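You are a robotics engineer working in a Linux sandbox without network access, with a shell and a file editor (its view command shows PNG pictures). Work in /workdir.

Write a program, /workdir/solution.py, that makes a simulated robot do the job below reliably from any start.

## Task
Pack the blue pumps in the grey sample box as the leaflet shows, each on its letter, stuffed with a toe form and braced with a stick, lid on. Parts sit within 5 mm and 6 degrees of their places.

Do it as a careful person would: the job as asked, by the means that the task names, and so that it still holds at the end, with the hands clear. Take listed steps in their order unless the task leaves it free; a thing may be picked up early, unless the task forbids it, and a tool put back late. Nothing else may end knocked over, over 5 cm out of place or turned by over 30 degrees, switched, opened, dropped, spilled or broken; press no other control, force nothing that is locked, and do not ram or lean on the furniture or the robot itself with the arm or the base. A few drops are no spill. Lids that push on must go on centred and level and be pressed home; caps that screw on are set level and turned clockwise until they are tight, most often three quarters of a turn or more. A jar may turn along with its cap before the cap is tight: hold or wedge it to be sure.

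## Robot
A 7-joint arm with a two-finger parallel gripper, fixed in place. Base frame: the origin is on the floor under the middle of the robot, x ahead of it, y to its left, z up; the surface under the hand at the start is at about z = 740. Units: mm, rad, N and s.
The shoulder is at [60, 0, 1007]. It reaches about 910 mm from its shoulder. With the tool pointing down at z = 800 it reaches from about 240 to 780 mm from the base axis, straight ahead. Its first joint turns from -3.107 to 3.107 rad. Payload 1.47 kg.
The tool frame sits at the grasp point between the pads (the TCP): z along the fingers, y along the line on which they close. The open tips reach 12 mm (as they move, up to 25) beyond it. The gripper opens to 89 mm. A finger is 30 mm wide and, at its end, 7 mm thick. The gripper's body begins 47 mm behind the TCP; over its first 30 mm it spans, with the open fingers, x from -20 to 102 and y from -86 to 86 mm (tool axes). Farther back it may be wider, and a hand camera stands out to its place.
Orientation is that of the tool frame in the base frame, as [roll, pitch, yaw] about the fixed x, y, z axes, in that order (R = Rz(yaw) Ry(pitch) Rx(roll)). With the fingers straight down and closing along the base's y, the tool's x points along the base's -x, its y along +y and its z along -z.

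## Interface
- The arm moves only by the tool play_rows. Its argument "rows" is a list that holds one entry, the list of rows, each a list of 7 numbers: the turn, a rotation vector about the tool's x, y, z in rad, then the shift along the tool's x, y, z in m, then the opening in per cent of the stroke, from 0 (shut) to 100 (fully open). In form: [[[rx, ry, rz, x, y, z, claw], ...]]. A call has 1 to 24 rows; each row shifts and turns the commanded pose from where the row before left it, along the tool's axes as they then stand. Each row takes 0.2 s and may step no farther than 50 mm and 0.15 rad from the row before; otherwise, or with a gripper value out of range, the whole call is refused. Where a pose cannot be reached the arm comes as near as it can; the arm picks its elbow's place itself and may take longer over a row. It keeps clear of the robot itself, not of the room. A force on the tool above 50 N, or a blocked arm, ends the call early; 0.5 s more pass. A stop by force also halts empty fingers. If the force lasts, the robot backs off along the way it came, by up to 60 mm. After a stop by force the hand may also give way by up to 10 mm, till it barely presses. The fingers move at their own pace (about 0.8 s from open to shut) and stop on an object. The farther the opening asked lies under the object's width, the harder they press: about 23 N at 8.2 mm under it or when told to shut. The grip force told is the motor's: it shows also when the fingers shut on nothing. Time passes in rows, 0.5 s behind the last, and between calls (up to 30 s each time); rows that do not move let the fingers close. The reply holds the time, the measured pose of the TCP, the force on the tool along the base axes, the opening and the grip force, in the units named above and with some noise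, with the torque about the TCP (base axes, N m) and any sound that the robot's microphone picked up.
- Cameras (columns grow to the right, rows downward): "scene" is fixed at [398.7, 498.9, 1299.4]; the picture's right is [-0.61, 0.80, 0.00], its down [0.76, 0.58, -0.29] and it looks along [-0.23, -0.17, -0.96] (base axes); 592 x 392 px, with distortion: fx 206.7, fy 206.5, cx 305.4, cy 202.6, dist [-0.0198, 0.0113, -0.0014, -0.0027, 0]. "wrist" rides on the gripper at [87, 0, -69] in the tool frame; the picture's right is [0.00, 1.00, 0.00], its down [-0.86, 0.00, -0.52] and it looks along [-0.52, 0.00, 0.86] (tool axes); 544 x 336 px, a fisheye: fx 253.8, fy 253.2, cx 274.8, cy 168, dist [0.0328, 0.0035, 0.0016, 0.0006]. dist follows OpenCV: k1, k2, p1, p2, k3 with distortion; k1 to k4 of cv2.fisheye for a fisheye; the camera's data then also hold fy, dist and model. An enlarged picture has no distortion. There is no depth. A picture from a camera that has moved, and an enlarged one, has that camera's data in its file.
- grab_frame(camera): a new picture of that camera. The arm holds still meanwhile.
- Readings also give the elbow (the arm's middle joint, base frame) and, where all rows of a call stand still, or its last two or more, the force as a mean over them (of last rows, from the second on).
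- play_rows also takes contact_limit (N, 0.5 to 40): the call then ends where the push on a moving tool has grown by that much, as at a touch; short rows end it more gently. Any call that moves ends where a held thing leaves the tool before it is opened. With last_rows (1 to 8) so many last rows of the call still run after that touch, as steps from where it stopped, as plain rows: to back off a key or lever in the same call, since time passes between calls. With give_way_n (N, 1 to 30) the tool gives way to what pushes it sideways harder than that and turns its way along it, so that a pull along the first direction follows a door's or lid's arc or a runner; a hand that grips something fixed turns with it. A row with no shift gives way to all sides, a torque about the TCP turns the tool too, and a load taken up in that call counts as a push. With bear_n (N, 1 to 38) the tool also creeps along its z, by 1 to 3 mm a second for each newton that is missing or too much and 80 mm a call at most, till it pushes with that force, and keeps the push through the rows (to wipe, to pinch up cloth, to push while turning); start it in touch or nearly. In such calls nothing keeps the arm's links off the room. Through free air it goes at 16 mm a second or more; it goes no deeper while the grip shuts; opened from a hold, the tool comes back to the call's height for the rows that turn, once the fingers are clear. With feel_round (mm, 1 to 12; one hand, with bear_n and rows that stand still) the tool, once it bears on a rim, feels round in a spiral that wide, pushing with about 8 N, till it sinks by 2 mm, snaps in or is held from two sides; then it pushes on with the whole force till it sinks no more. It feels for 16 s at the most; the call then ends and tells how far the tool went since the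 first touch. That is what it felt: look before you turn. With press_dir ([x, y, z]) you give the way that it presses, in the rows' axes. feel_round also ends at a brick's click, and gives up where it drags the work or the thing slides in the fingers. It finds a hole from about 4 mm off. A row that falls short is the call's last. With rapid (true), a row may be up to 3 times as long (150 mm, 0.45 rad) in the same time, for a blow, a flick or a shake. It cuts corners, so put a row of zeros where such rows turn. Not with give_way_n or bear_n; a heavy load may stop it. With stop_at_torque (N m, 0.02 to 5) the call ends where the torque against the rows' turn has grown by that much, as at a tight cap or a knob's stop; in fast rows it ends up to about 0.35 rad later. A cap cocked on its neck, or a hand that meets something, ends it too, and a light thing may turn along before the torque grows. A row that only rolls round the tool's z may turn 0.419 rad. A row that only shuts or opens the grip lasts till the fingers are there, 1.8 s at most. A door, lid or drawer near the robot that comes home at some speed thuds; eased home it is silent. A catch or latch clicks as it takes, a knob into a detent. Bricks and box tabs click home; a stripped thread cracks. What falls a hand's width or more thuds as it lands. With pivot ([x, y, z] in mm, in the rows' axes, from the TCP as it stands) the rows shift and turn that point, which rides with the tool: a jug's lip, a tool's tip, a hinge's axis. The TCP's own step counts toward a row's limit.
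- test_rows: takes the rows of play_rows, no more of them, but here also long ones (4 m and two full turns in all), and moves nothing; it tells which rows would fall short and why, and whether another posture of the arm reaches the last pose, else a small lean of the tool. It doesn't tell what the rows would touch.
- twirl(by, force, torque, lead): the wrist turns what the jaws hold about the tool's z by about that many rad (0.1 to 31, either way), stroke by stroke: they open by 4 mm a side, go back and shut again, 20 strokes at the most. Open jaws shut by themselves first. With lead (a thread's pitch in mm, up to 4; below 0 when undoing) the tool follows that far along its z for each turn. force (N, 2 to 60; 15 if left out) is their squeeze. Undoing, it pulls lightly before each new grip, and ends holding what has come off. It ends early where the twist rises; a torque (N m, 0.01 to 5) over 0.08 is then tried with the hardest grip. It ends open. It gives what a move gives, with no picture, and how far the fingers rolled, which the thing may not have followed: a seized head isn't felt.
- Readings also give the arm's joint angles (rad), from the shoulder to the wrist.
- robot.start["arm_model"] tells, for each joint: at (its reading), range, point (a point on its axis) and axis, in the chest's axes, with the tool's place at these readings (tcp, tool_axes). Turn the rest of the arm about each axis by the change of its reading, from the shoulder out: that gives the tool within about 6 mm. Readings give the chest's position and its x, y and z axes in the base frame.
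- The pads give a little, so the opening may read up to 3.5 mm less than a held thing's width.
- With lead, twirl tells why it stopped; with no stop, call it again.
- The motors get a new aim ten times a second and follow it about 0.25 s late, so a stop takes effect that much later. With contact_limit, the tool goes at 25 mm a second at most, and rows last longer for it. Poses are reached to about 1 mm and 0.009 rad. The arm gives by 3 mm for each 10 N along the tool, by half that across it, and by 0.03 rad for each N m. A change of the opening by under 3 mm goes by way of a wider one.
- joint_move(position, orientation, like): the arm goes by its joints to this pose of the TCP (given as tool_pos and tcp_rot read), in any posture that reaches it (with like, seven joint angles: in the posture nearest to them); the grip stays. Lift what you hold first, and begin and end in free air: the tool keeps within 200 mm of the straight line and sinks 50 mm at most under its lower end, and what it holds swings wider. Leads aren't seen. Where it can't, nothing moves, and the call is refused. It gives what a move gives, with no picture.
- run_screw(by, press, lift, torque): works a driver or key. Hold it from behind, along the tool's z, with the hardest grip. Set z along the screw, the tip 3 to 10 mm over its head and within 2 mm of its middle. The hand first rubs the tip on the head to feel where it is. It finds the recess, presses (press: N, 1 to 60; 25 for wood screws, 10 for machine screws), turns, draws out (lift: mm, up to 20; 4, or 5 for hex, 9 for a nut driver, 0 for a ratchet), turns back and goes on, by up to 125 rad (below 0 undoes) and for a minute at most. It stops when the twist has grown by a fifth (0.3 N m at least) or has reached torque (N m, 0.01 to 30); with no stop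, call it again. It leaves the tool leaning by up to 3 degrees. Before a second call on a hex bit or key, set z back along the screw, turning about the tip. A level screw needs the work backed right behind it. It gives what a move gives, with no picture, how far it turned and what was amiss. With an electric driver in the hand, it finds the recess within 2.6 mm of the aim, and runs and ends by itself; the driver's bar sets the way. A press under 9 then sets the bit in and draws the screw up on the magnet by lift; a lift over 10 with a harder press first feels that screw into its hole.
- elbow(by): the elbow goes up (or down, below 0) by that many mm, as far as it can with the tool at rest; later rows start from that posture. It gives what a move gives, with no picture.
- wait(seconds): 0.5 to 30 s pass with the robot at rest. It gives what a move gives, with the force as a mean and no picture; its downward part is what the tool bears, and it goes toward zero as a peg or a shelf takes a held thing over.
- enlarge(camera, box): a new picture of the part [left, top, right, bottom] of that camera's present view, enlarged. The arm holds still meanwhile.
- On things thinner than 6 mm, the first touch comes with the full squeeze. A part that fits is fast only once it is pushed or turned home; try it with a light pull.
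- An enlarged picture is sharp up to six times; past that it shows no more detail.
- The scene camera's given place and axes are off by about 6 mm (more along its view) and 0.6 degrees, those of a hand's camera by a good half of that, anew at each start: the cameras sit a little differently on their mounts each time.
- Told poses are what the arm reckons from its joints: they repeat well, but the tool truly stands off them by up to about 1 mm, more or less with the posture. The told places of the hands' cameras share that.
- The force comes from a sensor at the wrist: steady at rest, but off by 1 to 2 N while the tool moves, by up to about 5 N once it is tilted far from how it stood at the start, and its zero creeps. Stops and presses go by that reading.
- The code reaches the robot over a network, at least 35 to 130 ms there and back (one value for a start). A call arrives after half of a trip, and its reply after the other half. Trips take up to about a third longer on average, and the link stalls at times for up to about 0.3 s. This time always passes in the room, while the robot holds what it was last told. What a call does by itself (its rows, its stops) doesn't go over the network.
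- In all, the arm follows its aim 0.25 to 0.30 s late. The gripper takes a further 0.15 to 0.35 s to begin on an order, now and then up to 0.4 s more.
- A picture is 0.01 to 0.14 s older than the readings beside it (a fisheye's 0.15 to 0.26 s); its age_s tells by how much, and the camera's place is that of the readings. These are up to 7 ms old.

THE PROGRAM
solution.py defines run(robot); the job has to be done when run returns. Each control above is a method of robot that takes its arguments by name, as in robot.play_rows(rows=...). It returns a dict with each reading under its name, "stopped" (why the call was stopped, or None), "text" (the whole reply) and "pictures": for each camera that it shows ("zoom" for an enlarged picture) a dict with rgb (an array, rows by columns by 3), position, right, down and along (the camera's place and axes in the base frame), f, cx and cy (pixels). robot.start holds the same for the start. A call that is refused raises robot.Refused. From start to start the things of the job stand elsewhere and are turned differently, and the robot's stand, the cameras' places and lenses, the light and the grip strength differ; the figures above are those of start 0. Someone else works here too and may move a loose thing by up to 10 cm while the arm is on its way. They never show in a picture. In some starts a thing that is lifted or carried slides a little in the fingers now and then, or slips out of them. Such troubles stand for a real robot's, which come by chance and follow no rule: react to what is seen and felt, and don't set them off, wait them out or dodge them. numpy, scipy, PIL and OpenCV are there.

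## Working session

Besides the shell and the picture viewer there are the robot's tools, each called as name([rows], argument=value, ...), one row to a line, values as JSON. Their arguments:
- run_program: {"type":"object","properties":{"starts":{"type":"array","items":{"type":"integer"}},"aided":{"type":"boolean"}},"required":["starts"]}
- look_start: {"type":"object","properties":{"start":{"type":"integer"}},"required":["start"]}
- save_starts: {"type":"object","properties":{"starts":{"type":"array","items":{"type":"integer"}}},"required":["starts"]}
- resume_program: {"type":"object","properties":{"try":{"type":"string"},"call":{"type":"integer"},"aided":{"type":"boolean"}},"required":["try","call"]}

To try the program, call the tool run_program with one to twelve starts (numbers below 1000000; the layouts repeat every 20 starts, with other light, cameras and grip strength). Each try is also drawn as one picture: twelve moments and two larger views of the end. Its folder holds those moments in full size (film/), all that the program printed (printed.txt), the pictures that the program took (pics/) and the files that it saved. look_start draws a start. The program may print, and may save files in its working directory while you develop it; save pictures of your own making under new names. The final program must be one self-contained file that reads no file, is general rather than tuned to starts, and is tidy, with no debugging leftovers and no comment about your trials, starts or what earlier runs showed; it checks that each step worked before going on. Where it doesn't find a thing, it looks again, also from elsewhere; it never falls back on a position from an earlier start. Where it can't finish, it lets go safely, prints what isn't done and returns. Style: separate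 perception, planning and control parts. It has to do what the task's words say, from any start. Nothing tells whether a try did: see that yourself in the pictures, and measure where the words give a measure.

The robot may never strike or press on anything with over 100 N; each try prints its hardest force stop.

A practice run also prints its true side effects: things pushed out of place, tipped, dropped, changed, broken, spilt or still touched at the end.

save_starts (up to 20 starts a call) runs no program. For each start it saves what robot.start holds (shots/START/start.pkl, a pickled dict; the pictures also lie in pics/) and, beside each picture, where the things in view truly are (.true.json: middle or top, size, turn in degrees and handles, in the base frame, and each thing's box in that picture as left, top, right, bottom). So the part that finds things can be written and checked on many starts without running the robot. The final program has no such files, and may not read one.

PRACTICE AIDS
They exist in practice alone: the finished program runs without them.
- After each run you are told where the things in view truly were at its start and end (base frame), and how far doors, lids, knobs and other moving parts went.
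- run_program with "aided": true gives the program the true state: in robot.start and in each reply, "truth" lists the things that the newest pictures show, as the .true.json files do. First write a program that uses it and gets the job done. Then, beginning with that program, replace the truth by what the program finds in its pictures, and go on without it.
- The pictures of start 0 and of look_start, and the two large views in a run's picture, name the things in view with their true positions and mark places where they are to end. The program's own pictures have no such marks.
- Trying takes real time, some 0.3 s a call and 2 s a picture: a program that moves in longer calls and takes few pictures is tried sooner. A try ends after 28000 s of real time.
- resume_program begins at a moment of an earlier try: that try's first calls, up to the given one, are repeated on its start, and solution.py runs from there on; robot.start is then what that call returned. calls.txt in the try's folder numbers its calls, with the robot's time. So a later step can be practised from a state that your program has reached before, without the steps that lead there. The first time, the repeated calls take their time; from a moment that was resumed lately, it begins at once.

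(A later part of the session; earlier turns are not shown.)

```bash
cd /workdir && ls dev dev/src && wc -l dev/src/* && cat dev/src/70_job.py
```

```text
dev:
aid.py
b.sh
ba.py
cal.pkl
cal_005.pkl
cam.py
clean_035.py
drop.py
e1.py
e2.py
e3.py
e4.py
ed.py
f_box.py
f_form.py
f_leaf.py
f_shoe.py
f_st.py
kin.py
kits.pkl
lib0.py
log.py
m.py
mont.py
off.py
p0.py
pts_005.npy
r.py
ref.pkl
res.py
s.sh
seat.py
shoe.npy
src
src_036
t1.py
t2.py
t_find.py
t_hold.py
t_hold2.py
t_lid.py
t_lid2.py
t_lidhold.py
t_mc.py
t_nom.py
t_plan.py
t_refit.py
t_review.py
t_shade.py
t_sim.py
t_slid.py
t_survey.py
truth.txt
v
x1.py
x2.py
x3.py
x4.py
x5.py
x6.py
xb.py

dev/src:
10_geometry.py
20_mesh.py
25_parts.py
30_vision.py
40_eye.py
50_planning.py
60_control.py
70_job.py
    90 dev/src/10_geometry.py
    86 dev/src/20_mesh.py
   306 dev/src/25_parts.py
   484 dev/src/30_vision.py
   188 dev/src/40_eye.py
   452 dev/src/50_planning.py
    91 dev/src/60_control.py
   419 dev/src/70_job.py
  2116 total
# ======================================================================================
# The job
# ======================================================================================

ATTEMPTS = 7
SAG = 32.0
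SURVEYS = [[(250, 310), (190, 0), (250, -310)], [(150, -380), (240, -170), (240, 170), (150, 380)]]


class Packer:
    """Carries out the leaflet's steps and checks each of them."""

    def __init__(self, robot):
        self.arm, self.kit = Arm(robot), Kit()
        self.eye, self.ways_back, self.doubted = Eye(self.kit), {}, {}

    # Moving

    def body(self):
        body = hand(self.arm.opening)
        return body + self.kit.load.solids.at(self.kit.hold) if self.kit.load else body

    def go(self, poses, **manner):
        if not self.arm.follow(poses, **manner):
            raise Trouble(self.arm.stopped)

    def creep(self, poses):
        self.go(poses, step=6, contact_limit=6)

    def rise(self, *ignored):
        way, _ = way_out(room(self.kit.known(self.kit.load, *ignored)), self.body(), self.arm.pose)
        self.creep(way)
        return way

    def pass_over(self, goal):
        """Goes over the table to near the goal."""
        first, *way = route(self.kit.station, self.body(), self.arm.pose, goal, SAG if self.kit.load else 0)
        self.creep([first])
        self.go(way, step=22 if self.kit.load else 48)
        self.arm.raise_elbow()

    def unwind(self, goal):
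        """Rights the shoulder if it has wound round too far to reach the goal; tells whether it did."""
        pose = unwinding_pose(goal)
        if pose is None or self.kit.load or not self.arm.wound_up():
            return False
        self.pass_over(pose)
        self.arm.swing(pose, upright_posture(pose))
        return True

    def travel(self, goal):
        self.unwind(goal)
        self.pass_over(goal)
        if self.unwind(goal):
            self.pass_over(goal)
        self.creep([goal])

    # Looking

    def look(self):
        picture = self.arm.picture()
        if self.kit.load:
            self.kit.move(self.kit.load, self.arm.pose @ self.kit.hold)
        return self.eye.view(picture, self.arm.pose, self.arm.opening)

    def look_from(self, pose):
        self.travel(pose)
        return self.look()

    def scan(self, places):
        station = self.kit.station
        return [self.look_from(lookout(station, carry(station.pose, (x, y, 0)), 420)) for x, y in places]

    def find_table(self):
        start = to_polar(self.arm.pose)[0]
        for bearing in np.clip(start + np.array([0, -0.8, 0.8, -1.6, 1.6]), -2.0, 1.7):
            pose = overhead(carry(shift(*SHOULDER[:2]) @ turn(z=bearing), (440, 0, 0)), 440)
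            self.arm.swing(pose, upright_posture(pose))
            view = self.look()
            if self.eye.find_table([view]):
                return view
        raise Trouble("the table is not to be seen")

    def survey(self):
        """Finds all the things, and how the camera sits on the hand."""
        kit, eye = self.kit, self.eye
        views = [self.find_table(), *self.scan(SURVEYS[0])]
        for part in kit.parts[1:]:
            eye.locate(part, views)
            if part is kit.lid:
                eye.balance(views)
        for part in kit.parts:
            if part.pose is None:
                self.find(part)
        eye.tell_pumps_apart(views)
        eye.calibrate(views + self.views_of_box())

    def views_of_box(self):
        return [self.look_from(self.kit.box.pose @ downward(0, 0, 215, spin)) for spin in (0, np.pi)]

    def inspect_box(self):
        """Views of the box from two sides, after its pose was refitted to them."""
        box = self.kit.box
        before, views = box.pose, self.views_of_box()
        self.find(box, views[-1])
        if gap(before, box.pose)[0] > 25:
            views = self.views_of_box()
        self.eye.track(box, views)
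        return views

    def find(self, part, view=None):
        """Looks for a part in the view at hand, then from above its last place, then everywhere."""
        if part.pose is not None:
            if view and self.eye.locate(part, [view], nearby=True):
                return
            above = raised(self.arm.pose, 130) if self.kit.load else lookout(self.kit.station, part.pose[:3, 3], 380)
            if self.eye.locate(part, [self.look_from(above)], nearby=True):
                return
        for places in () if self.kit.load else SURVEYS:
            if self.eye.locate(part, self.scan(places)):
                return
        raise Trouble(f"the {part.name} is not to be seen")

    def confirm(self, part):
        """Checks from here that a part and its neighbours are still where the plan has them."""
        planned, here, view = part.pose, self.arm.pose, self.look()
        self.find(part, view)
        distance, angle = gap(planned, part.pose)
        if distance > 9 or angle > rad(9) or gap(here, self.arm.pose)[0] > 3:
            raise Trouble(f"the {part.name} is not where it was")
        loose = [other for other in self.kit.known(part, self.kit.station, self.kit.load) if not other.host]
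        for other in self.eye.missed(view, loose):
            before = other.pose
            if self.eye.locate(other, [view], nearby=True) and gap(before, other.pose)[0] > 9:
                raise Trouble(f"the {other.name} is not where it was")
        return view

    # Handling

    def come_down(self, part, way, opening):
        """Follows a way down to a part, looking before and after; returns how far off the plan was."""
        planned = part.pose
        self.arm.set_opening(opening)
        self.travel(way[0])
        self.confirm(part)
        self.creep([part.pose @ inverse(planned) @ pose for pose in way])
        view, seen_twice = self.look(), part in self.doubted and gap(self.doubted[part], part.pose)[0] < 4
        if not seen_twice and not any(self.eye.still_there(thing, view) for thing in [part, *self.kit.riders(part)]):
            self.doubted[part] = part.pose
            raise Trouble(f"the {part.name} is not under the hand")
        return part.pose @ inverse(planned)

    def stroke(self, part, tool, slide):
        """Feels for a part's top with the finger tips, and slides them along while they bear on it."""
        self.creep([raised(tool, 12)])
        if self.arm.follow([raised(tool, -7)], step=2, contact_limit=3):
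            raise Trouble(f"the {part.name} is not felt")
        self.arm.wipe(slide @ self.arm.pose, 4)

    def drag(self, task):
        """Slides a part, in a pinch or under the finger tips, to where it can be gripped."""
        arm, part = self.arm, task.part
        way, tool, opening, slide = plan_drag(self.kit, task)
        tool = self.come_down(part, way, opening) @ tool
        if opening == TOUCH_OPENING:
            self.stroke(part, tool, slide)
        else:
            self.creep([tool @ shift(z=-DRAG_STANDOFF), tool])
            arm.set_opening(opening - PINCH_ROOM - 6)
            arm.follow([raised(tool, 3), raised(slide @ tool, 3), slide @ tool], step=6, contact_limit=10)
            arm.set_opening(opening)
            self.go([arm.pose @ shift(z=-DRAG_STANDOFF)], step=6)
        part.pose = slide @ part.pose
        self.rise()
        self.find(part)

    def turn_box(self, closing):
        """Takes the box by its wall and turns it a little toward the robot."""
        arm, box = self.arm, self.kit.box
        pinch, move = plan_box_turn(self.kit, closing)
        pinch = self.come_down(box, [raised(pinch, 45), raised(pinch, 30)], 18) @ pinch
        self.creep([pinch])
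        arm.set_opening(0)
        if 1 < arm.opening < 4:
            self.go(straight(arm.pose, move @ arm.pose), step=4)
            self.kit.move(box, move @ box.pose)
        arm.set_opening(18)
        self.go([raised(arm.pose, 110)], step=12)
        self.find(box, self.look())

    def stage_lid(self, closing):
        """Slides the lid out over the table's edge, which also makes room behind it."""
        if plan_pick(self.kit, closing) is None:
            self.make_room(closing)

    def make_room(self, task):
        if task.part is self.kit.lid and not helpful_slides(self.kit, task):
            self.turn_box(task)
        self.drag(task)

    def fetch(self, task):
        kit, arm, part = self.kit, self.arm, task.part
        drags = 0
        while (plan := plan_pick(kit, task)) is None:
            if (drags := drags + 1) > 3:
                raise Trouble(f"the {part.name} does not slide")
            self.make_room(task)
        grip, hold, way = plan
        if len(task.postures) and arm.pose[2, 2] < -0.3:
            self.find(part)
            for posture in task.postures:
                arm.swing(arm.pose_at(posture), posture)
        self.come_down(part, way, task.opening)
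        tool = part.pose @ grip
        self.creep([tool @ shift(z=-task.standoff), tool])
        self.ways_back[part] = [*way, tool]
        self.close_on(task, hold)
        self.creep([raised(arm.pose, 16)])
        self.ways_back[part] = [*self.rise()[::-1], tool]

    def put_back(self):
        """Sets down what the hand holds where it was taken from."""
        kit, arm, way = self.kit, self.arm, self.ways_back[self.kit.load]
        self.travel(way[0])
        arm.follow(way, step=4, contact_limit=5)
        arm.set_opening(arm.opening + 14)
        kit.put(None, way[-1] @ kit.first_hold)
        self.go([arm.pose @ shift(z=-RETREAT)], step=5)
        self.rise()

    def close_on(self, task, hold):
        self.arm.set_opening(0)
        self.kit.take(task.part, hold)
        task.hold = hold
        if not task.fills(self.arm.opening):
            raise Trouble(f"the fingers have not closed on the {task.part.name}")

    def sight_load(self, task, view):
        """Refits the load; tells whether it is seen."""
        seen = self.eye.refit_load(view)
        if task.needs_new_grip(self.kit.hold):
            raise Trouble(f"the {task.part.name} does not sit well in the fingers")
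        return seen

    def sight_seat(self, task, view):
        """Refits the load and what guides it."""
        if not self.sight_load(task, view) and task.misses < 4:
            task.misses += 1
            raise Trouble(f"the {task.part.name} is not seen in the hand")
        for guide in task.guides:
            self.eye.track(guide, [view])
        if task.part is self.kit.lid and not self.eye.still_there(task.host, view, SHADED_BOX, 8):
            self.find(task.host)
            raise Trouble("the box is not where it was")

    def deliver(self, task):
        kit, arm = self.kit, self.arm
        self.sight_load(task, self.look())
        self.travel(aloft(self.body(), task.tool_path(kit.hold)[0]))
        self.sight_seat(task, self.look() if task.part is kit.lid else self.confirm(kit.box))
        first = task.tool_path(kit.hold)[0]
        self.creep([aloft(self.body(), first), first])
        self.sight_seat(task, self.look())
        path = task.tool_path(kit.hold)
        arm.follow(path, step=2, contact_limit=task.push)
        if gap(arm.pose, path[-1])[0] > task.slack:
            self.go([pose for pose in path[:0:-1] if pose[2, 3] > arm.pose[2, 3]] + path[:1], step=4)
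            task.misses += 1
            raise Trouble(f"the {task.part.name} does not go in")
        arm.set_opening(task.release)
        kit.put(task.host, task.host.pose @ task.seat)
        self.go(task.lead_out(arm.pose), step=5)
        self.rise()

    def take_back(self, task):
        """Grips a part that sits badly and draws it out the way it went in."""
        tool = task.part.pose @ inverse(task.hold)
        way = [*task.lead_out(tool), tool]
        self.arm.set_opening(task.release + 3)
        self.travel(aloft(self.body(), way[0]))
        self.creep(way)
        self.close_on(task, task.hold)
        self.go(task.tool_path(task.hold)[-2::-1], step=4)

    def seated(self, task, views):
        return self.eye.track(task.part, views, SEATED) and task.in_place()

    def verify(self, task):
        """Makes sure that a part is in its place; if it is not, prepares for putting it there anew."""
        kit, part = self.kit, task.part
        if self.seated(task, [self.look()]):
            return
        self.arm.set_opening(task.release)
        views = [*self.inspect_box(), self.look_from(aloft(self.body(), task.tool_path(task.hold)[-1]))]
        if not self.eye.find_near(part, task.host.pose @ task.seat, views):
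            self.seek_lost(part)
            raise Trouble(f"the {part.name} is not in the box")
        if not task.in_place():
            if not kit.riders(part):
                self.take_back(task)
            raise Trouble(f"the {part.name} sits badly")

    def seek_lost(self, part):
        """Looks for a part that has fallen."""
        host, pose, part.fallen = part.host, part.pose, True
        part.host, part.pose = None, shift(*pose[:2, 3], TABLE) @ turn(z=heading(pose)) @ part.resting
        try:
            self.find(part)
        except Trouble:
            part.host, part.pose = host, pose
            raise

    def press_home(self):
        """Presses on the lid's middle if it is down on the box; tells whether it is."""
        arm, reach = self.arm, finger_reach(TOUCH_OPENING)
        tool = shift(*carry(self.kit.lid.pose, LID_HEIGHT * UP)) @ downward(0, 0, reach, heading(self.kit.station.pose))
        home = at_height(tool, TABLE + BOX_HEIGHT + CARD + reach)
        self.travel(raised(home, 60))
        felt = not arm.follow([raised(home, 35), raised(home, -5)], step=2, contact_limit=3)
        down = felt and arm.pose[2, 3] < home[2, 3] + 3
        if down:
            arm.wipe(arm.pose, 12)
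        self.go([raised(home, 100)], step=15)
        return down

    def nudge_lid(self, across, stroke):
        start, end, from_top = plan_nudge(self.kit, across, stroke)
        self.travel(raised(start, 60))
        if from_top:
            self.stroke(self.kit.lid, start, end @ inverse(start))
        else:
            self.creep([start])
            self.arm.follow([end], step=2, contact_limit=8)
            self.go([start], step=8)
        self.go([raised(start, 60)], step=12)

    def press_lid(self, task):
        """Nudges the lid off the box's rim if it rides there, and presses it home."""
        kit = self.kit
        self.arm.set_opening(TOUCH_OPENING)
        for nudge in (0, 7), (0, 7), (1, 5), (-1, 10), (0, 10), (1, 12):
            if not self.eye.find_lid_on_box(self.look_from(lookout(kit.station, kit.box.pose[:3, 3], 400))):
                self.seek_lost(kit.lid)
                raise Trouble("the lid is not on the box")
            if kit.lid.pose[2, 3] < TABLE + task.seat[2, 3] + 7 and self.press_home():
                return
            self.nudge_lid(*nudge)
        raise Trouble("the lid does not go down")

    def back_off(self, task):
        """Gets clear after a trouble; looks for a load that is lost, and puts back one that sits badly."""
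        kit, arm = self.kit, self.arm
        lost = kit.load is not None and not task.fills(arm.opening)
        if lost:
            arm.set_opening(max(task.release, arm.opening + 6))
            pose = arm.pose @ kit.hold
            over_seat = np.linalg.norm((pose - task.host.pose @ task.seat)[:2, 3]) < 60
            kit.put(task.host if over_seat else None, pose)
        self.rise(*[task.part] * lost)
        if lost and not task.part.host:
            self.seek_lost(task.part)
        if kit.load and task.needs_new_grip(kit.hold):
            task.misses += 1
            self.put_back()

    def insist(self, step, task):
        for attempt in range(ATTEMPTS):
            try:
                if attempt:
                    self.back_off(task)
                return step(task)
            except Trouble as trouble:
                print(f"Once more: {trouble}.")
        raise Trouble(f"the {task.part.name} is not packed")

    def put_in(self, task):
        if not task.part.host:
            if not self.kit.load:
                self.fetch(task)
            self.deliver(task)
        if task.part is self.kit.lid:
            self.press_lid(task)
        else:
            self.verify(task)

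    def review(self, tasks):
        """Checks from afar, before the lid hides them, that the parts in the box have not been upset."""
        views = self.inspect_box()
        for task in tasks:
            task.tolerance += 2.3
            if not self.seated(task, views):
                self.insist(self.put_in, task)

    def pack(self):
        self.survey()
        *fillings, closing = packing_order(self.kit)
        for task in fillings:
            if task.part is self.kit.carton:
                self.insist(self.stage_lid, closing)
            self.insist(self.put_in, task)
        self.review(fillings)
        self.insist(self.put_in, closing)

    def give_up(self):
        self.rise()
        if self.kit.load:
            self.put_back()


def run(robot):
    packer = Packer(robot)
    try:
        packer.pack()
    except Trouble as trouble:
        kit = packer.kit
        left = [part.name for part in kit.parts[2:] if not part.host and part is not kit.rest]
        print(f"Not done: {trouble}. Still out of the box: {', '.join(left) or 'nothing'}.")
        with contextlib.suppress(Trouble):
            packer.give_up()
```

```bash
cd /workdir && cat dev/src/40_eye.py dev/src/50_planning.py
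```

```text
# ======================================================================================
# Perception: where the things are
# ======================================================================================

CONVINCING = 0.33
SEATED = (3, 3, 1, 0.02, 0.02, 0.05)


def lying(shape, spread):
    """The spread of a guess that may slide and turn on what it lies on."""
    return spread, spread, 0, 0, 0, min(0.15, 1.3 * spread / shape.radius)


class Eye:
    """Keeps the poses of the kit's things up to date from wrist-camera pictures."""

    def __init__(self, kit):
        self.kit, self.mount, self.tone = kit, None, 1.0

    def view(self, picture, tool, opening):
        """A picture made ready for use. The first one has to show the open fingers."""
        if self.mount is None:
            first = View(picture, np.zeros(6), tool, opening, 150 / np.median(picture["rgb"]))
            self.mount = seat_camera([first])
            self.tone = white_balance([first], [(FINGERTIPS, tool)], "hand")
        return View(picture, self.mount, tool, opening, self.tone)

    def scene(self, *but):
        return [(part.shape, part.pose) for part in self.kit.known(*but)]

    def find_table(self, views):
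        station = self.kit.station
        spots = Chart(views, shift(*SHOULDER[:2], TABLE), (1600, 1600), 14).search(*table_swatch(), 3, table_worth=1)
        best = max((fit(views, Guess(station.shape, spot, lying(station.shape, 15)), []) for spot in spots),
                   key=lambda guess: guess.merit)
        if best.merit > CONVINCING:
            station.pose = best.pose
        return best.merit > CONVINCING

    def balance(self, views):
        self.tone = white_balance(views, self.scene(), "table")
        for view in views:
            view.retone(self.tone)

    def calibrate(self, views):
        """Refits the camera's seat together with all that the views show with open fingers."""
        parts = self.kit.known()
        guesses = [Guess(part.shape, part.pose, lying(part.shape, 5)) for part in parts]
        fingers = Guess(FINGERTIPS, np.eye(4), np.zeros(6), rides=True)
        self.mount = settle(views, [*guesses, fingers], [], (4, 2.5, 1.5, 1, 1), self.mount)
        for part, guess in zip(parts, guesses):
            part.pose = guess.pose

    def _cargo(self, part):
        return [(rider.shape, inverse(part.pose) @ rider.pose) for rider in self.kit.riders(part)]

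    def _likely_places(self, part, views, nearby):
        """Poses that are worth a fit, and others for the case that none of those convinces."""
        kit = self.kit
        cell = np.clip(part.shape.radius / 22, 3, 7)
        pattern = swatch([(part.shape, part.resting), *self._cargo(part)], cell)

        def best_on(middle, size, count):
            chart = Chart(views, middle, size, cell, self.scene(part))
            return [spot @ part.resting for spot in chart.search(*pattern, count, part.twofold)]

        if nearby:
            places = best_on(shift(*part.pose[:2, 3], TABLE), np.full(2, 240 + 2 * part.shape.radius), 12)
        else:
            places = best_on(kit.station.pose @ shift(TABLE_DEPTH / 2), (TABLE_DEPTH + 20, 2 * TABLE_SIDE + 20), 12)
        likely, others = places[:4], places[4:]
        if part in kit.sticks and kit.rest.pose is not None:
            likely += [kit.rest.pose @ notch for notch in NOTCHES]
        if part.fallen and part is not kit.lid:
            likely += best_on(raised(kit.lid.pose, LID_HEIGHT), (LID_LENGTH, LID_WIDTH), 2)
            likely += best_on(kit.box.pose @ shift(POCKET_X, 0, POCKET_TOP), (50, BOX_WIDTH), 2)
        return likely, others

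    def _best_fit(self, part, views, starts, best):
        """The best (merit, pose), of the one given and of fits from these poses with what is packed into the part."""
        others, cargo, twin = self.scene(part), self._cargo(part), part.twin and part.twin.pose
        for start in starts:
            guess = fit(views, Guess(part.shape, start, lying(part.shape, 6)),
                        others + [(shape, start @ pose) for shape, pose in cargo])
            merit = guess.merit + 0.04 * (start is part.pose)
            if merit > best[0] and (twin is None or gap(guess.pose, twin)[0] > 20):
                best = merit, guess.pose
        return best

    def locate(self, part, views, nearby=False):
        """Searches the table, or the part's surroundings, for it; tells whether it was found."""
        likely, others = self._likely_places(part, views, nearby)
        merit, pose = self._best_fit(part, views, [part.pose] * (part.pose is not None) + likely, (0, likely[0]))
        if merit < CONVINCING + 0.17:
            lengthwise = [pose @ shift(share * part.shape.radius) for share in (-0.2, 0.2)]
            merit, pose = self._best_fit(part, views, others + lengthwise, (merit, pose))
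        leap = nearby and part is not self.kit.box and gap(pose, part.pose)[0] > 20
        if merit <= CONVINCING + 0.12 * leap:
            return False
        if part in self.kit.sticks and abs(pose[2, 3] - TABLE - NOTCHES[0][2, 3]) > 2:
            pose = between_ends(views, pose, self.scene(part))
        if part.pose is not None:
            pose = part.nearest(pose, part.pose)
            pose = blend(part.pose, pose, 0.6) if gap(pose, part.pose)[0] < 3 else pose
        self.kit.move(part, pose)
        return True

    def tell_pumps_apart(self, views):
        """Swaps the places of the two pumps if their outlines fit better that way."""
        left, right = self.kit.pumps
        others = self.scene(left, right)
        (left_here, left_there), (right_there, right_here) = (
            [fit(views, Guess(pump.shape, place.pose, lying(pump.shape, 6)), others) for place in (left, right)]
            for pump in (left, right))
        if left_there.merit + right_there.merit > left_here.merit + right_here.merit:
            left.pose, right.pose = left_there.pose, right_there.pose

    def track(self, part, views, spread=None):
        """Refits a part near where it was; tells whether it is there."""
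        spread = lying(part.shape, 1.5) if spread is None else spread
        guess = fit(views, Guess(part.shape, part.pose, spread), self.scene(part) + [
            (rider.shape, rider.pose) for rider in self.kit.riders(part)])
        if guess.merit > CONVINCING:
            self.kit.move(part, guess.pose)
        return guess.merit > CONVINCING

    def find_near(self, part, seat, views):
        """Searches all round a seat for the part that should be on it; tells whether it is there."""
        others = self.scene(part) + [(rider.shape, rider.pose) for rider in self.kit.riders(part)]
        close, wide = (max((fit(views, Guess(part.shape, start, spread), others) for start in (seat, part.pose)),
                           key=lambda guess: guess.merit) for spread in (SEATED, (7, 7, 5, 0.08, 0.08, 0.1)))
        best = wide if wide.merit > close.merit + 0.06 else close
        if best.merit > CONVINCING:
            self.kit.move(part, best.pose)
        return best.merit > CONVINCING

    def still_there(self, part, view, shape=None, within=4.5):
        """Whether a view, which need not be good for measuring, shows a part where it was."""
        guess = fit([view], Guess(shape or part.shape, part.pose, lying(part.shape, 3)), self.scene(part))
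        distance, angle = gap(guess.pose, part.pose)
        return guess.merit > CONVINCING and distance < within and angle < rad(5)

    def find_lid_on_box(self, view):
        """Finds the lid down on the box or riding on its rim; tells whether it is there at all."""
        box, lid = self.kit.box, self.kit.lid
        sink = LID_HEIGHT - CARD
        seats = [shift(z=BOX_HEIGHT - sink * share) @ turn(x=x * sink / BOX_WIDTH, y=y * sink / BOX_LENGTH)
                 for x, y in itertools.product((0, 1, -1), repeat=2) for share in [1 - (abs(x) + abs(y)) / 2]]
        seats.append(shift(z=BOX_HEIGHT))
        chart = Chart([view], shift(*box.pose[:2, 3], TABLE), (620, 620), 7)
        spot = lid.nearest(chart.search(*swatch([(lid.shape, seats[0])], 7), 1, True)[0], box.pose)
        best = max((fit([view], Guess(lid.shape, place @ seat, (7, 7, 3, 0.03, 0.02, 0.04)), [])
                    for place in (box.pose, spot) for seat in seats), key=lambda guess: guess.merit)
        found = best.merit > CONVINCING and best.pose[2, 3] > TABLE + BOX_HEIGHT - sink - 12
        if found:
            if np.linalg.norm((best.pose - box.pose)[:2, 3]) > 25:
                self.kit.move(box, shift(*best.pose[:2, 3], TABLE) @ turn(z=heading(best.pose)))
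            lid.pose = best.pose
        return found

    def missed(self, view, parts):
        """Those of the parts that the view should show well, and does not."""
        gone = []
        for part in parts:
            guess = Guess(part.shape, part.pose, lying(part.shape, 2))
            settle([view], [guess], [item for item in self.scene() if item[1] is not part.pose], (2.5,))
            if guess.seen > 45 and guess.support < 0.25:
                gone.append(part)
        return gone

    def refit_load(self, view):
        """Finds how the load sits in the fingers now; tells whether it is seen there."""
        kit, load, others = self.kit, self.kit.load, self.scene(self.kit.load)

        def guess(hold, spread):
            return Guess(load.shape, hold, load.legible * spread, shift(z=12), rides=True)

        firm = guess(kit.first_hold, (min(0.7, load.shape.radius / 180), 0.6, 3, 0.03, 0.04, 0.03))
        settle([view], [firm], others, (2.5, 1.4, 0.9))
        sunk = [shift(z=depth) @ kit.first_hold for depth in np.arange(9, load.shape.high[2] / 3.7, 9)]
        slid = max((fit([view], guess(hold, (5, 1, 7, 0.06, 0.25, 0.06)), others) for hold in [kit.hold, *sunk]),
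                   key=lambda option: option.merit)
        best = slid if slid.merit > firm.merit + 0.12 else firm
        if best.merit > CONVINCING:
            kit.hold = best.pose
            kit.move(load, view.tool @ kit.hold)
        return best.merit > CONVINCING

# ======================================================================================
# Planning
# ======================================================================================

DOWN = turn(x=np.pi)
ARM_LENGTH, WRIST_BACK, WRIST_SIDE = 648.0, 247.0, 76.0
SPIN_LIMIT = rad(168)
SAFE_HEIGHT = TABLE + BOX_HEIGHT + 18
WIDE_BERTH = 25.0
TOUCH_OPENING = 4.0
RETREAT, DRAG_STANDOFF, PINCH_ROOM = 28.0, 36.0, 18.0
UNFIT = 100.0
DITHER = [(0, 0), (0, 0), (1.5, 1.5), (-1.5, -1.5), (1.5, -1.5), (-1.5, 1.5)]
# The stand's plate, the arm's foot, and the mast on the plate.
ROBOT_SOLIDS = [(-135, 165, -130, 215, 0, TABLE), (-15, 135, -75, 75, 0, 1100), (-127, -77, 143, 193, 0, 1600)]
MAST = np.array([-102.0, 168.0])


class Trouble(Exception):
    """A step did not go as planned."""


def downward(x=0.0, y=0.0, z=0.0, spin=0.0):
    """The tool pointing down, with its camera standing out toward the direction `spin`."""
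    return shift(x, y, z) @ turn(z=spin) @ DOWN


def to_polar(tool):
    """A tool pose as bearing, radius, height, spin from that bearing, and lean after that spin."""
    offset = tool[:3, 3] - SHOULDER
    bearing = np.arctan2(offset[1], offset[0])
    local = turn(z=-bearing) @ tool
    lean = unit(np.cross(-UP, local[:3, 2])) * (np.pi - tilt(local))
    spin = heading(turn(*-lean) @ local)
    return np.array([bearing, np.hypot(*offset[:2]), tool[2, 3], spin, *carry(turn(z=-spin), lean)[:2]])


def from_polar(polar):
    bearing, radius, height, spin, *lean = polar
    return (shift(*SHOULDER[:2]) @ turn(z=bearing) @ shift(radius, 0, height)
            @ turn(z=spin) @ turn(*lean) @ DOWN)


def overhead(point, height):
    """The tool pose in which the camera looks straight down on a point from this height."""
    bearing, radius, *_ = to_polar(downward(*point))
    return from_polar([bearing, radius - 39, TABLE + height - 104, 0, 0, -rad(31)])


def lookout(station, point, height):
    """A pose over the free part of the table from which the camera has a good view of a point."""
    x, y, _ = carry(inverse(station.pose), point)
    return overhead(carry(station.pose, (np.clip(x, 60, 250), np.clip(y, -380, 380), 0)), height)


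def spare_reach(tool):
    """By how much the arm is longer than it has to be for this pose."""
    back = carry(inverse(tool), SHOULDER) + WRIST_BACK * UP
    return ARM_LENGTH - np.hypot(np.hypot(*back[:2]) - WRIST_SIDE, back[2])


def strain(tool):
    """Zero for a pose that the arm takes with ease, and more the nearer it is to its limits."""
    _, radius, _, spin, *_ = to_polar(tool)
    past_mast = np.linalg.norm(carry(tool, -WRIST_BACK * UP)[:2] - MAST)
    return (max(0, 14 - spare_reach(tool)) + max(0, 190 - radius) + max(0, 185 - past_mast) / 3
            + max(0, np.degrees(abs(spin) - SPIN_LIMIT)))


def upright_posture(tool):
    """Joint angles, roughly, with the elbow up over the line from the shoulder to the wrist."""
    bearing, _, _, spin, *_ = to_polar(tool)
    return np.array([bearing, -0.2, 0, 2.0, 0, 1.3, -spin])


def unwinding_pose(goal):
    """On the way to a far goal, the pose in which the shoulder can spin with the tool nearly at rest."""
    bearing, radius, _, spin, *_ = to_polar(goal)
    far = radius > 540 and goal[2, 2] < -0.3
    return from_polar([bearing, 495, TABLE + 240, spin, 0, 0]) if far else None


def levelling_postures(station):
    """Joint angles that lay the tool level at the table's left, the elbow passing ahead of the mast."""
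    postures = rad(np.linspace((-40, 0, 90, 115, -20, 60, 10), (28, 48, 82, 128, -113, 133, 44), 3))
    postures[:, 0] += heading(station.pose)
    return postures


@functools.lru_cache(64)
def hand(opening):
    return Solids.within(hand_bounds(opening))


def room(parts):
    """The blocks that the hand and its load have to keep clear of."""
    return sum((part.solids.at(part.pose) for part in parts), Solids.within(ROBOT_SOLIDS))


def straight(start, goal, step=15.0):
    """Poses along the straight way, the goal included."""
    distance, angle = gap(start, goal)
    count = max(1, int(np.ceil(max(distance / step, angle / 0.1))))
    return [blend(start, goal, (k + 1) / count) for k in range(count)]


def sweep(start, goal):
    """Poses along a way round the robot on which the wrist stays within its range."""
    a, b = to_polar(start), to_polar(goal)
    span = np.abs(b - a)
    count = max(1, int(np.ceil(max(gap(start, goal)[0] / 36, (span[0] + np.linalg.norm(span[3:])) / 0.14))))
    return [from_polar(a + (b - a) * (k + 1) / count) for k in range(count)]


def route(station, body, start, goal, sag):
    """A sweep whose ends have straight ways to the two poses.

    It stays well clear of the furniture, and of loose things wherever they may have been moved,
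    even if the load sags by `sag` in the fingers.
    """
    layer = Solids.within([-40, TABLE_DEPTH, -900, 900, 0, BOX_HEIGHT + 10 + sag - WIDE_BERTH])
< truncated lines 310-376 >
... self.slack, self.graze, self.tolerance = 3, 5, 0, 4.2
        self.handholds, self.tops = [], []
        self.hold, self.misses = None, 0

    def fills(self, opening):
        """Whether shut fingers that stand this far apart can have the part between them."""
        return max(0.5 * self.width, self.width - 4) < opening < self.width + 2.5

    def needs_new_grip(self, hold):
        """Whether the part has slid in the fingers, or missed its seat so often that the grip is in doubt."""
        pads = shift(z=12)
        distance, angle = gap(pads, hold @ inverse(self.hold) @ pads)
        return self.misses == 3 or self.misses < 2 and (distance > 8 or angle > rad(12))

    def aim(self):
        return self.host.pose

    def tool_path(self, hold):
        """The tool's poses along the lead-in, a little to another side after each miss."""
        aim = self.aim() @ shift(*DITHER[self.misses % len(DITHER)])
        return [aim @ pose @ inverse(hold) for pose in self.lead_in]

    def lead_out(self, tool):
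        """The tool's poses after it has let go."""
        return [tool @ shift(z=-RETREAT)]

    def in_place(self):
        """Whether the part is on its seat, with a margin for the error of seeing it."""
        seat = self.host.pose @ self.seat
        off = inverse(seat) @ self.part.nearest(self.part.pose, seat)
        angle = np.arccos(min(off[0, 0], 1)) if self.part.name == "stick" else gap(np.eye(4), off)[1]
        return np.linalg.norm(off[:3, 3]) < self.tolerance and angle < rad(5.2)


def divider_task(kit):
    """The divider passes the box's rim over the pockets, and only then moves back into the bay."""
    grips = [(cost, symmetry @ downward(x, 0, z)) for symmetry in kit.divider.symmetries
             for cost, x, z in ((0, 50, 72), (3, 50, 82), (5, 85, 82))]
    seat = shift(BAY_MIDDLE, 0, CARD)
    lead_in = [shift(x, 0, z) @ seat for x, z in ((9, 74), (-1, 68), (0, 45), (0, -0.5))]
    task = Task(kit.divider, kit.box, seat, grips, (17, 2.6, 14), lead_in)
    task.slack = 8
    task.handholds = [(x, 0, 57, 0, 2.6) for x in (-100, -50, 0, 50, 100)]
    return task


def pump_task(kit, pump, side):
    """A pump is pinched by that wall of its heel cup which will face the divider."""
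    seat = shift(BAY_MIDDLE, side * SHOE_LANE, CARD) @ turn(z=np.pi * (side < 0))
    grips = [(cost, downward(-68, -26.3, 69.4, rad(spin))) for cost, spin in ((0, 6), (8, 186))]
    task = Task(pump, kit.box, seat, grips, (24, 5.7, 9), [seat @ shift(0, 1, z) for z in (14, -0.5)])
    task.handholds = [(-72, 26.5, 45, 0, 6), (-72, -26.5, 45, 0, 6), (-92, 0, 42, 0, 59), (50, -5 * side, 4, 0, 68)]
    return task


def form_task(form, pump, side):
    """A form is held by its fork and slid down the insole, rolled so that the hand clears the box."""
    y, angle = -4.3 * side, rad(5 if side > 0 else 8)
    roll = about((10, 0, 0), turn(z=-0.4 * angle)) @ about((0, 0, 12), turn(x=angle))
    grips = [(cost + lean / 3, about((-12.5, 0, 23), turn(y=rad(lean))) @ downward(-28, 0, 47.9, spin))
             for cost, spin in ((0, np.pi), (8, 0)) for lean in (0, 10, 20)]
    lead_in = [shift(x, y, z) @ about((-11, 0, 0), turn(y=rad(dive))) @ roll
               for x, z, dive in ((12, 27, 6), (28, 20, 7), (43, 13.5, 4), (55, 9.3, 0))]
    task = Task(form, pump, shift(53, y, 5.5), grips, (29, 18, 23), lead_in)
    task.handholds, task.tops = [(0.7, 0, 3.5, 90, 61.5), (-24, 0, 14, 0, 18)], [(-1, 0, 24)]
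    task.push, task.slack = 5, 6.5
    return task


class Bracing(Task):
    """A stick comes down ahead of its seat, to pass the heel cup's rim, and drops into the fork."""

    def __init__(self, stick, form, pump, side):
        seat = shift(39.5, -4.3 * side, 26) @ turn(y=rad(9)) @ shift(-75)
        lead_in = [shift(x, 0, z) @ seat @ turn(x=rad(10)) for x, z in ((6, 17), (0, 10), (0, 0))]
        grips = [(0, downward(24, 0, 19.7)), (1, downward(20, 0, 19.7)), (6, downward(22, 0, 22.2))]
        super().__init__(stick, pump, seat, grips, (20, 7, 13), lead_in)
        self.turns = [(abs(roll) / 10, flip @ turn(x=rad(roll)))
                      for flip in stick.symmetries for roll in range(-30, 31, 6)]
        self.guides, self.slack, self.graze = [pump, form], 8, 2.5
        self.handholds = [(x, 0, -2.6, 0, 7) for x in (-60, 0, 60)]

    def aim(self):
        """The pump's frame, turned about the stick's rear end so that the stick points at the fork."""
        pump, form = self.guides
        rear, fork = carry(self.seat, (-75, 0, 0)), carry(inverse(pump.pose) @ form.pose, (-20, 0, 25))
        return pump.pose @ about(rear, turn(z=np.clip((fork - rear)[1] / 140, -0.05, 0.05)))


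def pocket_task(kit, part, side, tips, drop):
    """A thing for a pocket is held by its ends, with the finger tips `tips` mm over its foot."""
    length, width, height = part.shape.high - part.shape.low
    seat = shift(POCKET_X, side * POCKET_Y, POCKET_FLOOR) @ turn(z=np.pi / 2)
    grips = [(abs(lean) / 3, shift(z=tips + 15.5 * abs(np.sin(rad(lean)))) @ turn(x=rad(lean))
              @ downward(0, 0, finger_reach(length), spin))
             for spin in (np.pi / 2, -np.pi / 2) for lean in (0, 10, -10, 20, -20) if abs(lean) <= 2 * tips]
    task = Task(part, kit.box, seat, grips, (length + 14, length, length + 6), [raised(seat, 18), raised(seat, drop)])
    task.handholds = [(0, 0, 4, 90, length), *((x, 0, 4, 0, width) for x in (-14, 0, 14))]
    task.tops, task.tolerance = [(x, 0, height) for x in (-14, 0, 14)], 5
    return task


class Closing(Task):
    """The lid is held by one end and hooked over the box's far end, one corner after the other."""

    def __init__(self, kit):
        def tilted(ahead, above, roll=0, swerve=0):
            end = LID_LENGTH / 2 - CARD
            return (shift(ahead - end, 0, BOX_HEIGHT + above) @ turn(z=swerve / LID_LENGTH)
                    @ turn(y=rad(9)) @ turn(x=rad(roll)) @ shift(end))

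        pinch = shift(z=-finger_reach(LID_HEIGHT))
        grips = [(abs(skew) / 3, shift(14 - LID_LENGTH / 2, 0, LID_HEIGHT / 2) @ turn(z=rad(skew))
                  @ turn(y=np.pi / 2) @ turn(z=np.pi / 2) @ pinch) for skew in range(-12, 17, 4)]
        lead_in = [tilted(8, 68, 5, -8), tilted(8, 46.5, 5, -8), tilted(8, 46.5, 5, 3.5), tilted(8, 38, 0, 2),
                   tilted(6, 27), tilted(1.5, 27)]
        seat = shift(z=BOX_HEIGHT + CARD - LID_HEIGHT)
        super().__init__(kit.lid, kit.box, seat, grips, (50, LID_HEIGHT, 50), lead_in)
        self.standoff, self.postures, self.guides = 45, levelling_postures(kit.station), []
        self.tops = [(x, y, LID_HEIGHT) for x, y in ((0, 0), (70, 0), (-70, 0), (0, 50), (0, -50))]

    def lead_out(self, tool):
        """The lower finger slopes down before it is drawn out, or the lid's wall catches on its tip."""
        wall = carry(self.host.pose, (-LID_LENGTH / 2, 0, BOX_HEIGHT + 18))
        sloped = about(wall, turn(*self.host.pose[:3, 1] * rad(20))) @ tool
        return [sloped, sloped @ shift(z=-RETREAT)]


def packing_order(kit):
    """The leaflet's steps. The left pump and the carton go on the box's +y side."""
    sides = (1, -1)
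    return [divider_task(kit),
            *(pump_task(kit, pump, side) for pump, side in zip(kit.pumps, sides)),
            *map(form_task, kit.forms, kit.pumps, sides),
            *map(Bracing, kit.sticks, kit.forms, kit.pumps, sides),
            pocket_task(kit, kit.carton, 1, 13, -0.5), pocket_task(kit, kit.sachet, -1, 8.5, 3.5),
            Closing(kit)]


def seating_cost(kit, task, hold):
    """How awkward it is to bring a part to its seat when it sits in the hand like this."""
    path, body = task.tool_path(hold), hand(task.release)
    path += task.lead_out(path[-1])
    snug = room([kit.box]).clearance(body, path)
    return awkwardness(room([kit.station]), body, path) + max(0, -snug) + UNFIT * (snug < -4)


def rank_grips(kit, task, pose):
    """(cost, tool pose in the part's frame, resulting hold) for a part in this pose, best first."""
    around, body = room(kit.known(task.part)), hand(task.opening)
    options = []
    for (cost, grip), (extra, turned) in itertools.product(task.grips, task.turns):
        tool = pose @ turned @ grip
        cost += extra + awkwardness(around, body, [raised(tool, task.graze), tool @ shift(z=-task.standoff)])
        if cost < UNFIT:
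            options.append((cost + seating_cost(kit, task, inverse(grip)), turned @ grip, inverse(grip)))
    return sorted((option for option in options if option[0] < UNFIT), key=lambda option: option[0])


def plan_pick(kit, task):
    """The grip, the hold and the way down to it, for a part as it lies; None if there is none."""
    around = room(kit.known(task.part))
    for _, grip, hold in rank_grips(kit, task, task.part.pose)[:6]:
        way, margin = way_out(around, hand(task.opening), task.part.pose @ grip @ shift(z=-task.standoff))
        if margin > 2:
            return grip, hold, way[::-1]
    return None


def helpful_slides(kit, task):
    """Shifts across the table after which a part can be gripped, best first."""
    part = task.part
    around, loose = room(kit.known(part)), room(kit.known(part, kit.station))

    def room_along(poses):
        return min(7, loose.clearance(part.solids, poses), around.clearance(part.solids, [raised(p, 8) for p in poses]))

    options, needed = [], room_along([part.pose]) - 1
    for bearing in np.arange(24) * np.pi / 12:
        for distance in range(20, 200, 12):
            slide = shift(*kit.station.pose[:3, :3] @ (distance * np.cos(bearing), distance * np.sin(bearing), 0))
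            x, y, _ = carry(inverse(kit.station.pose) @ slide @ part.pose, part.shape.corners).T
            if (x.mean() < max(45, 0.35 * np.ptp(x)) or np.abs(y).max() > TABLE_SIDE + 4
                    or room_along([slide @ part.pose]) < needed):
                break
            options += [(cost + distance / 25, slide) for cost, *_ in rank_grips(kit, task, slide @ part.pose)[:1]]
    return sorted(options, key=lambda option: option[0])


def plan_box_turn(kit, closing):
    """A pinch on the box's near wall, and the least move of the box that brings the lid's seat in reach."""
    box, hold = kit.box, inverse(closing.grips[1][1])
    around, outline = room(kit.known(box)), kit.lid.solids.at(closing.seat) + box.solids.at(raised(np.eye(4), 8))
    for angle, pull in itertools.product((5, 10, 15, 20), (0, 15, 30)):
        move = shift(*kit.station.pose[:3, 0] * -pull) @ about(box.pose[:3, 3], turn(z=rad(angle)))
        if (strain(move @ closing.tool_path(hold)[-1]) == 0
                and around.clearance(outline, [move @ box.pose]) > 6):
            pinches = [box.pose @ downward(0, 1 - BOX_WIDTH / 2, BOX_HEIGHT + 10, spin) for spin in (0, np.pi)]
            return min(pinches, key=strain), move
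    raise Trouble("the box stands out of reach for the lid")


def plan_nudge(kit, across, stroke):
    """Where the fingers begin and end a push on a lid that rides on the box's rim, and whether from on top.

    The push goes toward the edge that rides, or, with `across` at 1 or -1, along that edge.
    It is made on the lid's side if there is room for that.
    """
    lid, half = kit.lid.pose, np.array([LID_LENGTH, LID_WIDTH]) / 2
    need = 2 * half * lid[2, :2] + carry(inverse(lid), kit.box.pose[:3, 3] + BOX_HEIGHT * UP)[:2]
    rides_twice = lid[2, 3] > TABLE + BOX_HEIGHT - 7 and abs(need[0]) > 2
    uphill = np.sign(need) * np.eye(2)[0 if rides_twice else np.abs(need).argmax()]
    way = across * np.array([-uphill[1], uphill[0]]) if across else uphill
    toward, reach = turn(z=heading(lid) + np.arctan2(way[1], way[0])), finger_reach(TOUCH_OPENING)
    side = shift(*carry(lid, (*half * (0.6 * abs(across) * uphill - way), LID_HEIGHT - 12))) @ toward
    options = [[side @ downward(x - 15.5, 0, reach, spin) for x in (-12, stroke)] for spin in (0, np.pi)]
    costs = [awkwardness(room([kit.station]), hand(TOUCH_OPENING), poses) for poses in options]
    if min(costs) < 8:
        return *options[np.argmin(costs)], False
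    top = shift(*carry(lid, (*0.75 * half * uphill, LID_HEIGHT))) @ downward(0, 0, reach, heading(kit.station.pose))
    return top, shift(*toward[:3, 0] * (stroke + 3)) @ top, True


def leaning(x, y, z, spin, lean, cant, width):
    """The tool with its lowest point at height z, leaning along its fingers' faces and canted across them."""
    tool = (shift(x, y) @ turn(z=rad(spin)) @ turn(y=rad(lean)) @ turn(x=rad(cant))
            @ downward(-10 * np.sign(lean), 0, finger_reach(width)))
    return raised(tool, z - hand(width).at(tool).lowest())


def grasps(task):
    """(cost, tool pose in the part's frame, opening) for ways to pinch a part or to bear on it."""
    for x, y, z, spin, width in task.handholds:
        tip, inner = finger_reach(width), max(0, width / 2 - 4)
        pads = [Solids.within([-11, 11, side * inner, side * inner, tip - 30, tip - 4.5]) for side in (1, -1)]
        for flip, skew, lean, cant in itertools.product((0, 180), range(-20, 21, 10), range(-60, 61, 15), range(-21, 22, 7)):
            tool = leaning(x, y, z + abs(cant) / 7, spin + flip + skew, lean, cant, width)
            if all(task.part.solids.clearance(pad, [tool]) < 0 for pad in pads):
                yield (lean / 20) ** 2 + abs(skew) / 4 + abs(cant) / 3, tool, width + PINCH_ROOM
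    for top, spin, lean, cant in itertools.product(task.tops, range(0, 360, 30), range(-60, 61, 20), (0, 20, -20)):
        cost = 30 + np.hypot(*top[:2]) / 5 + (abs(lean) + abs(cant)) / 3
        yield cost, leaning(*top, spin, lean, cant, TOUCH_OPENING), TOUCH_OPENING


def plan_drag(kit, task):
    """For a part that cannot be gripped where it lies: the way down, the grasp, its opening, the slide."""
    part, around, options = task.part, room(kit.known(task.part)), []
    for cost, grasp, opening in grasps(task):
        tool, body = part.pose @ grasp, hand(opening)
        if strain(tool) < 8 and part.solids.clearance(body, [raised(grasp, 3)]) > 2:
            cost += abs(to_polar(tool)[3])
            cost += awkwardness(around, body, [raised(tool, task.graze), tool @ shift(z=-DRAG_STANDOFF)])
            options += [(cost, tool, opening)] * int(cost < UNFIT)
    slides, loose, plans = helpful_slides(kit, task), room(kit.known(part, kit.station)), []
    for cost, tool, opening in sorted(options, key=lambda option: option[0])[:12]:
        way, margin = way_out(around, hand(opening), tool @ shift(z=-DRAG_STANDOFF))
        for extra, slide in slides[:12] if margin > 2 else ():
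            path = [raised(pose, task.graze) for pose in straight(tool, slide @ tool)]
            extra += sum(awkwardness(things, hand(opening), path) for things in (around, loose))
            plans += [(cost + extra, way[::-1], tool, opening, slide)] * int(extra < UNFIT)
    if not plans:
        raise Trouble(f"the {part.name} cannot be gripped where it lies")
    return min(plans, key=lambda plan: plan[0])[1:]
```

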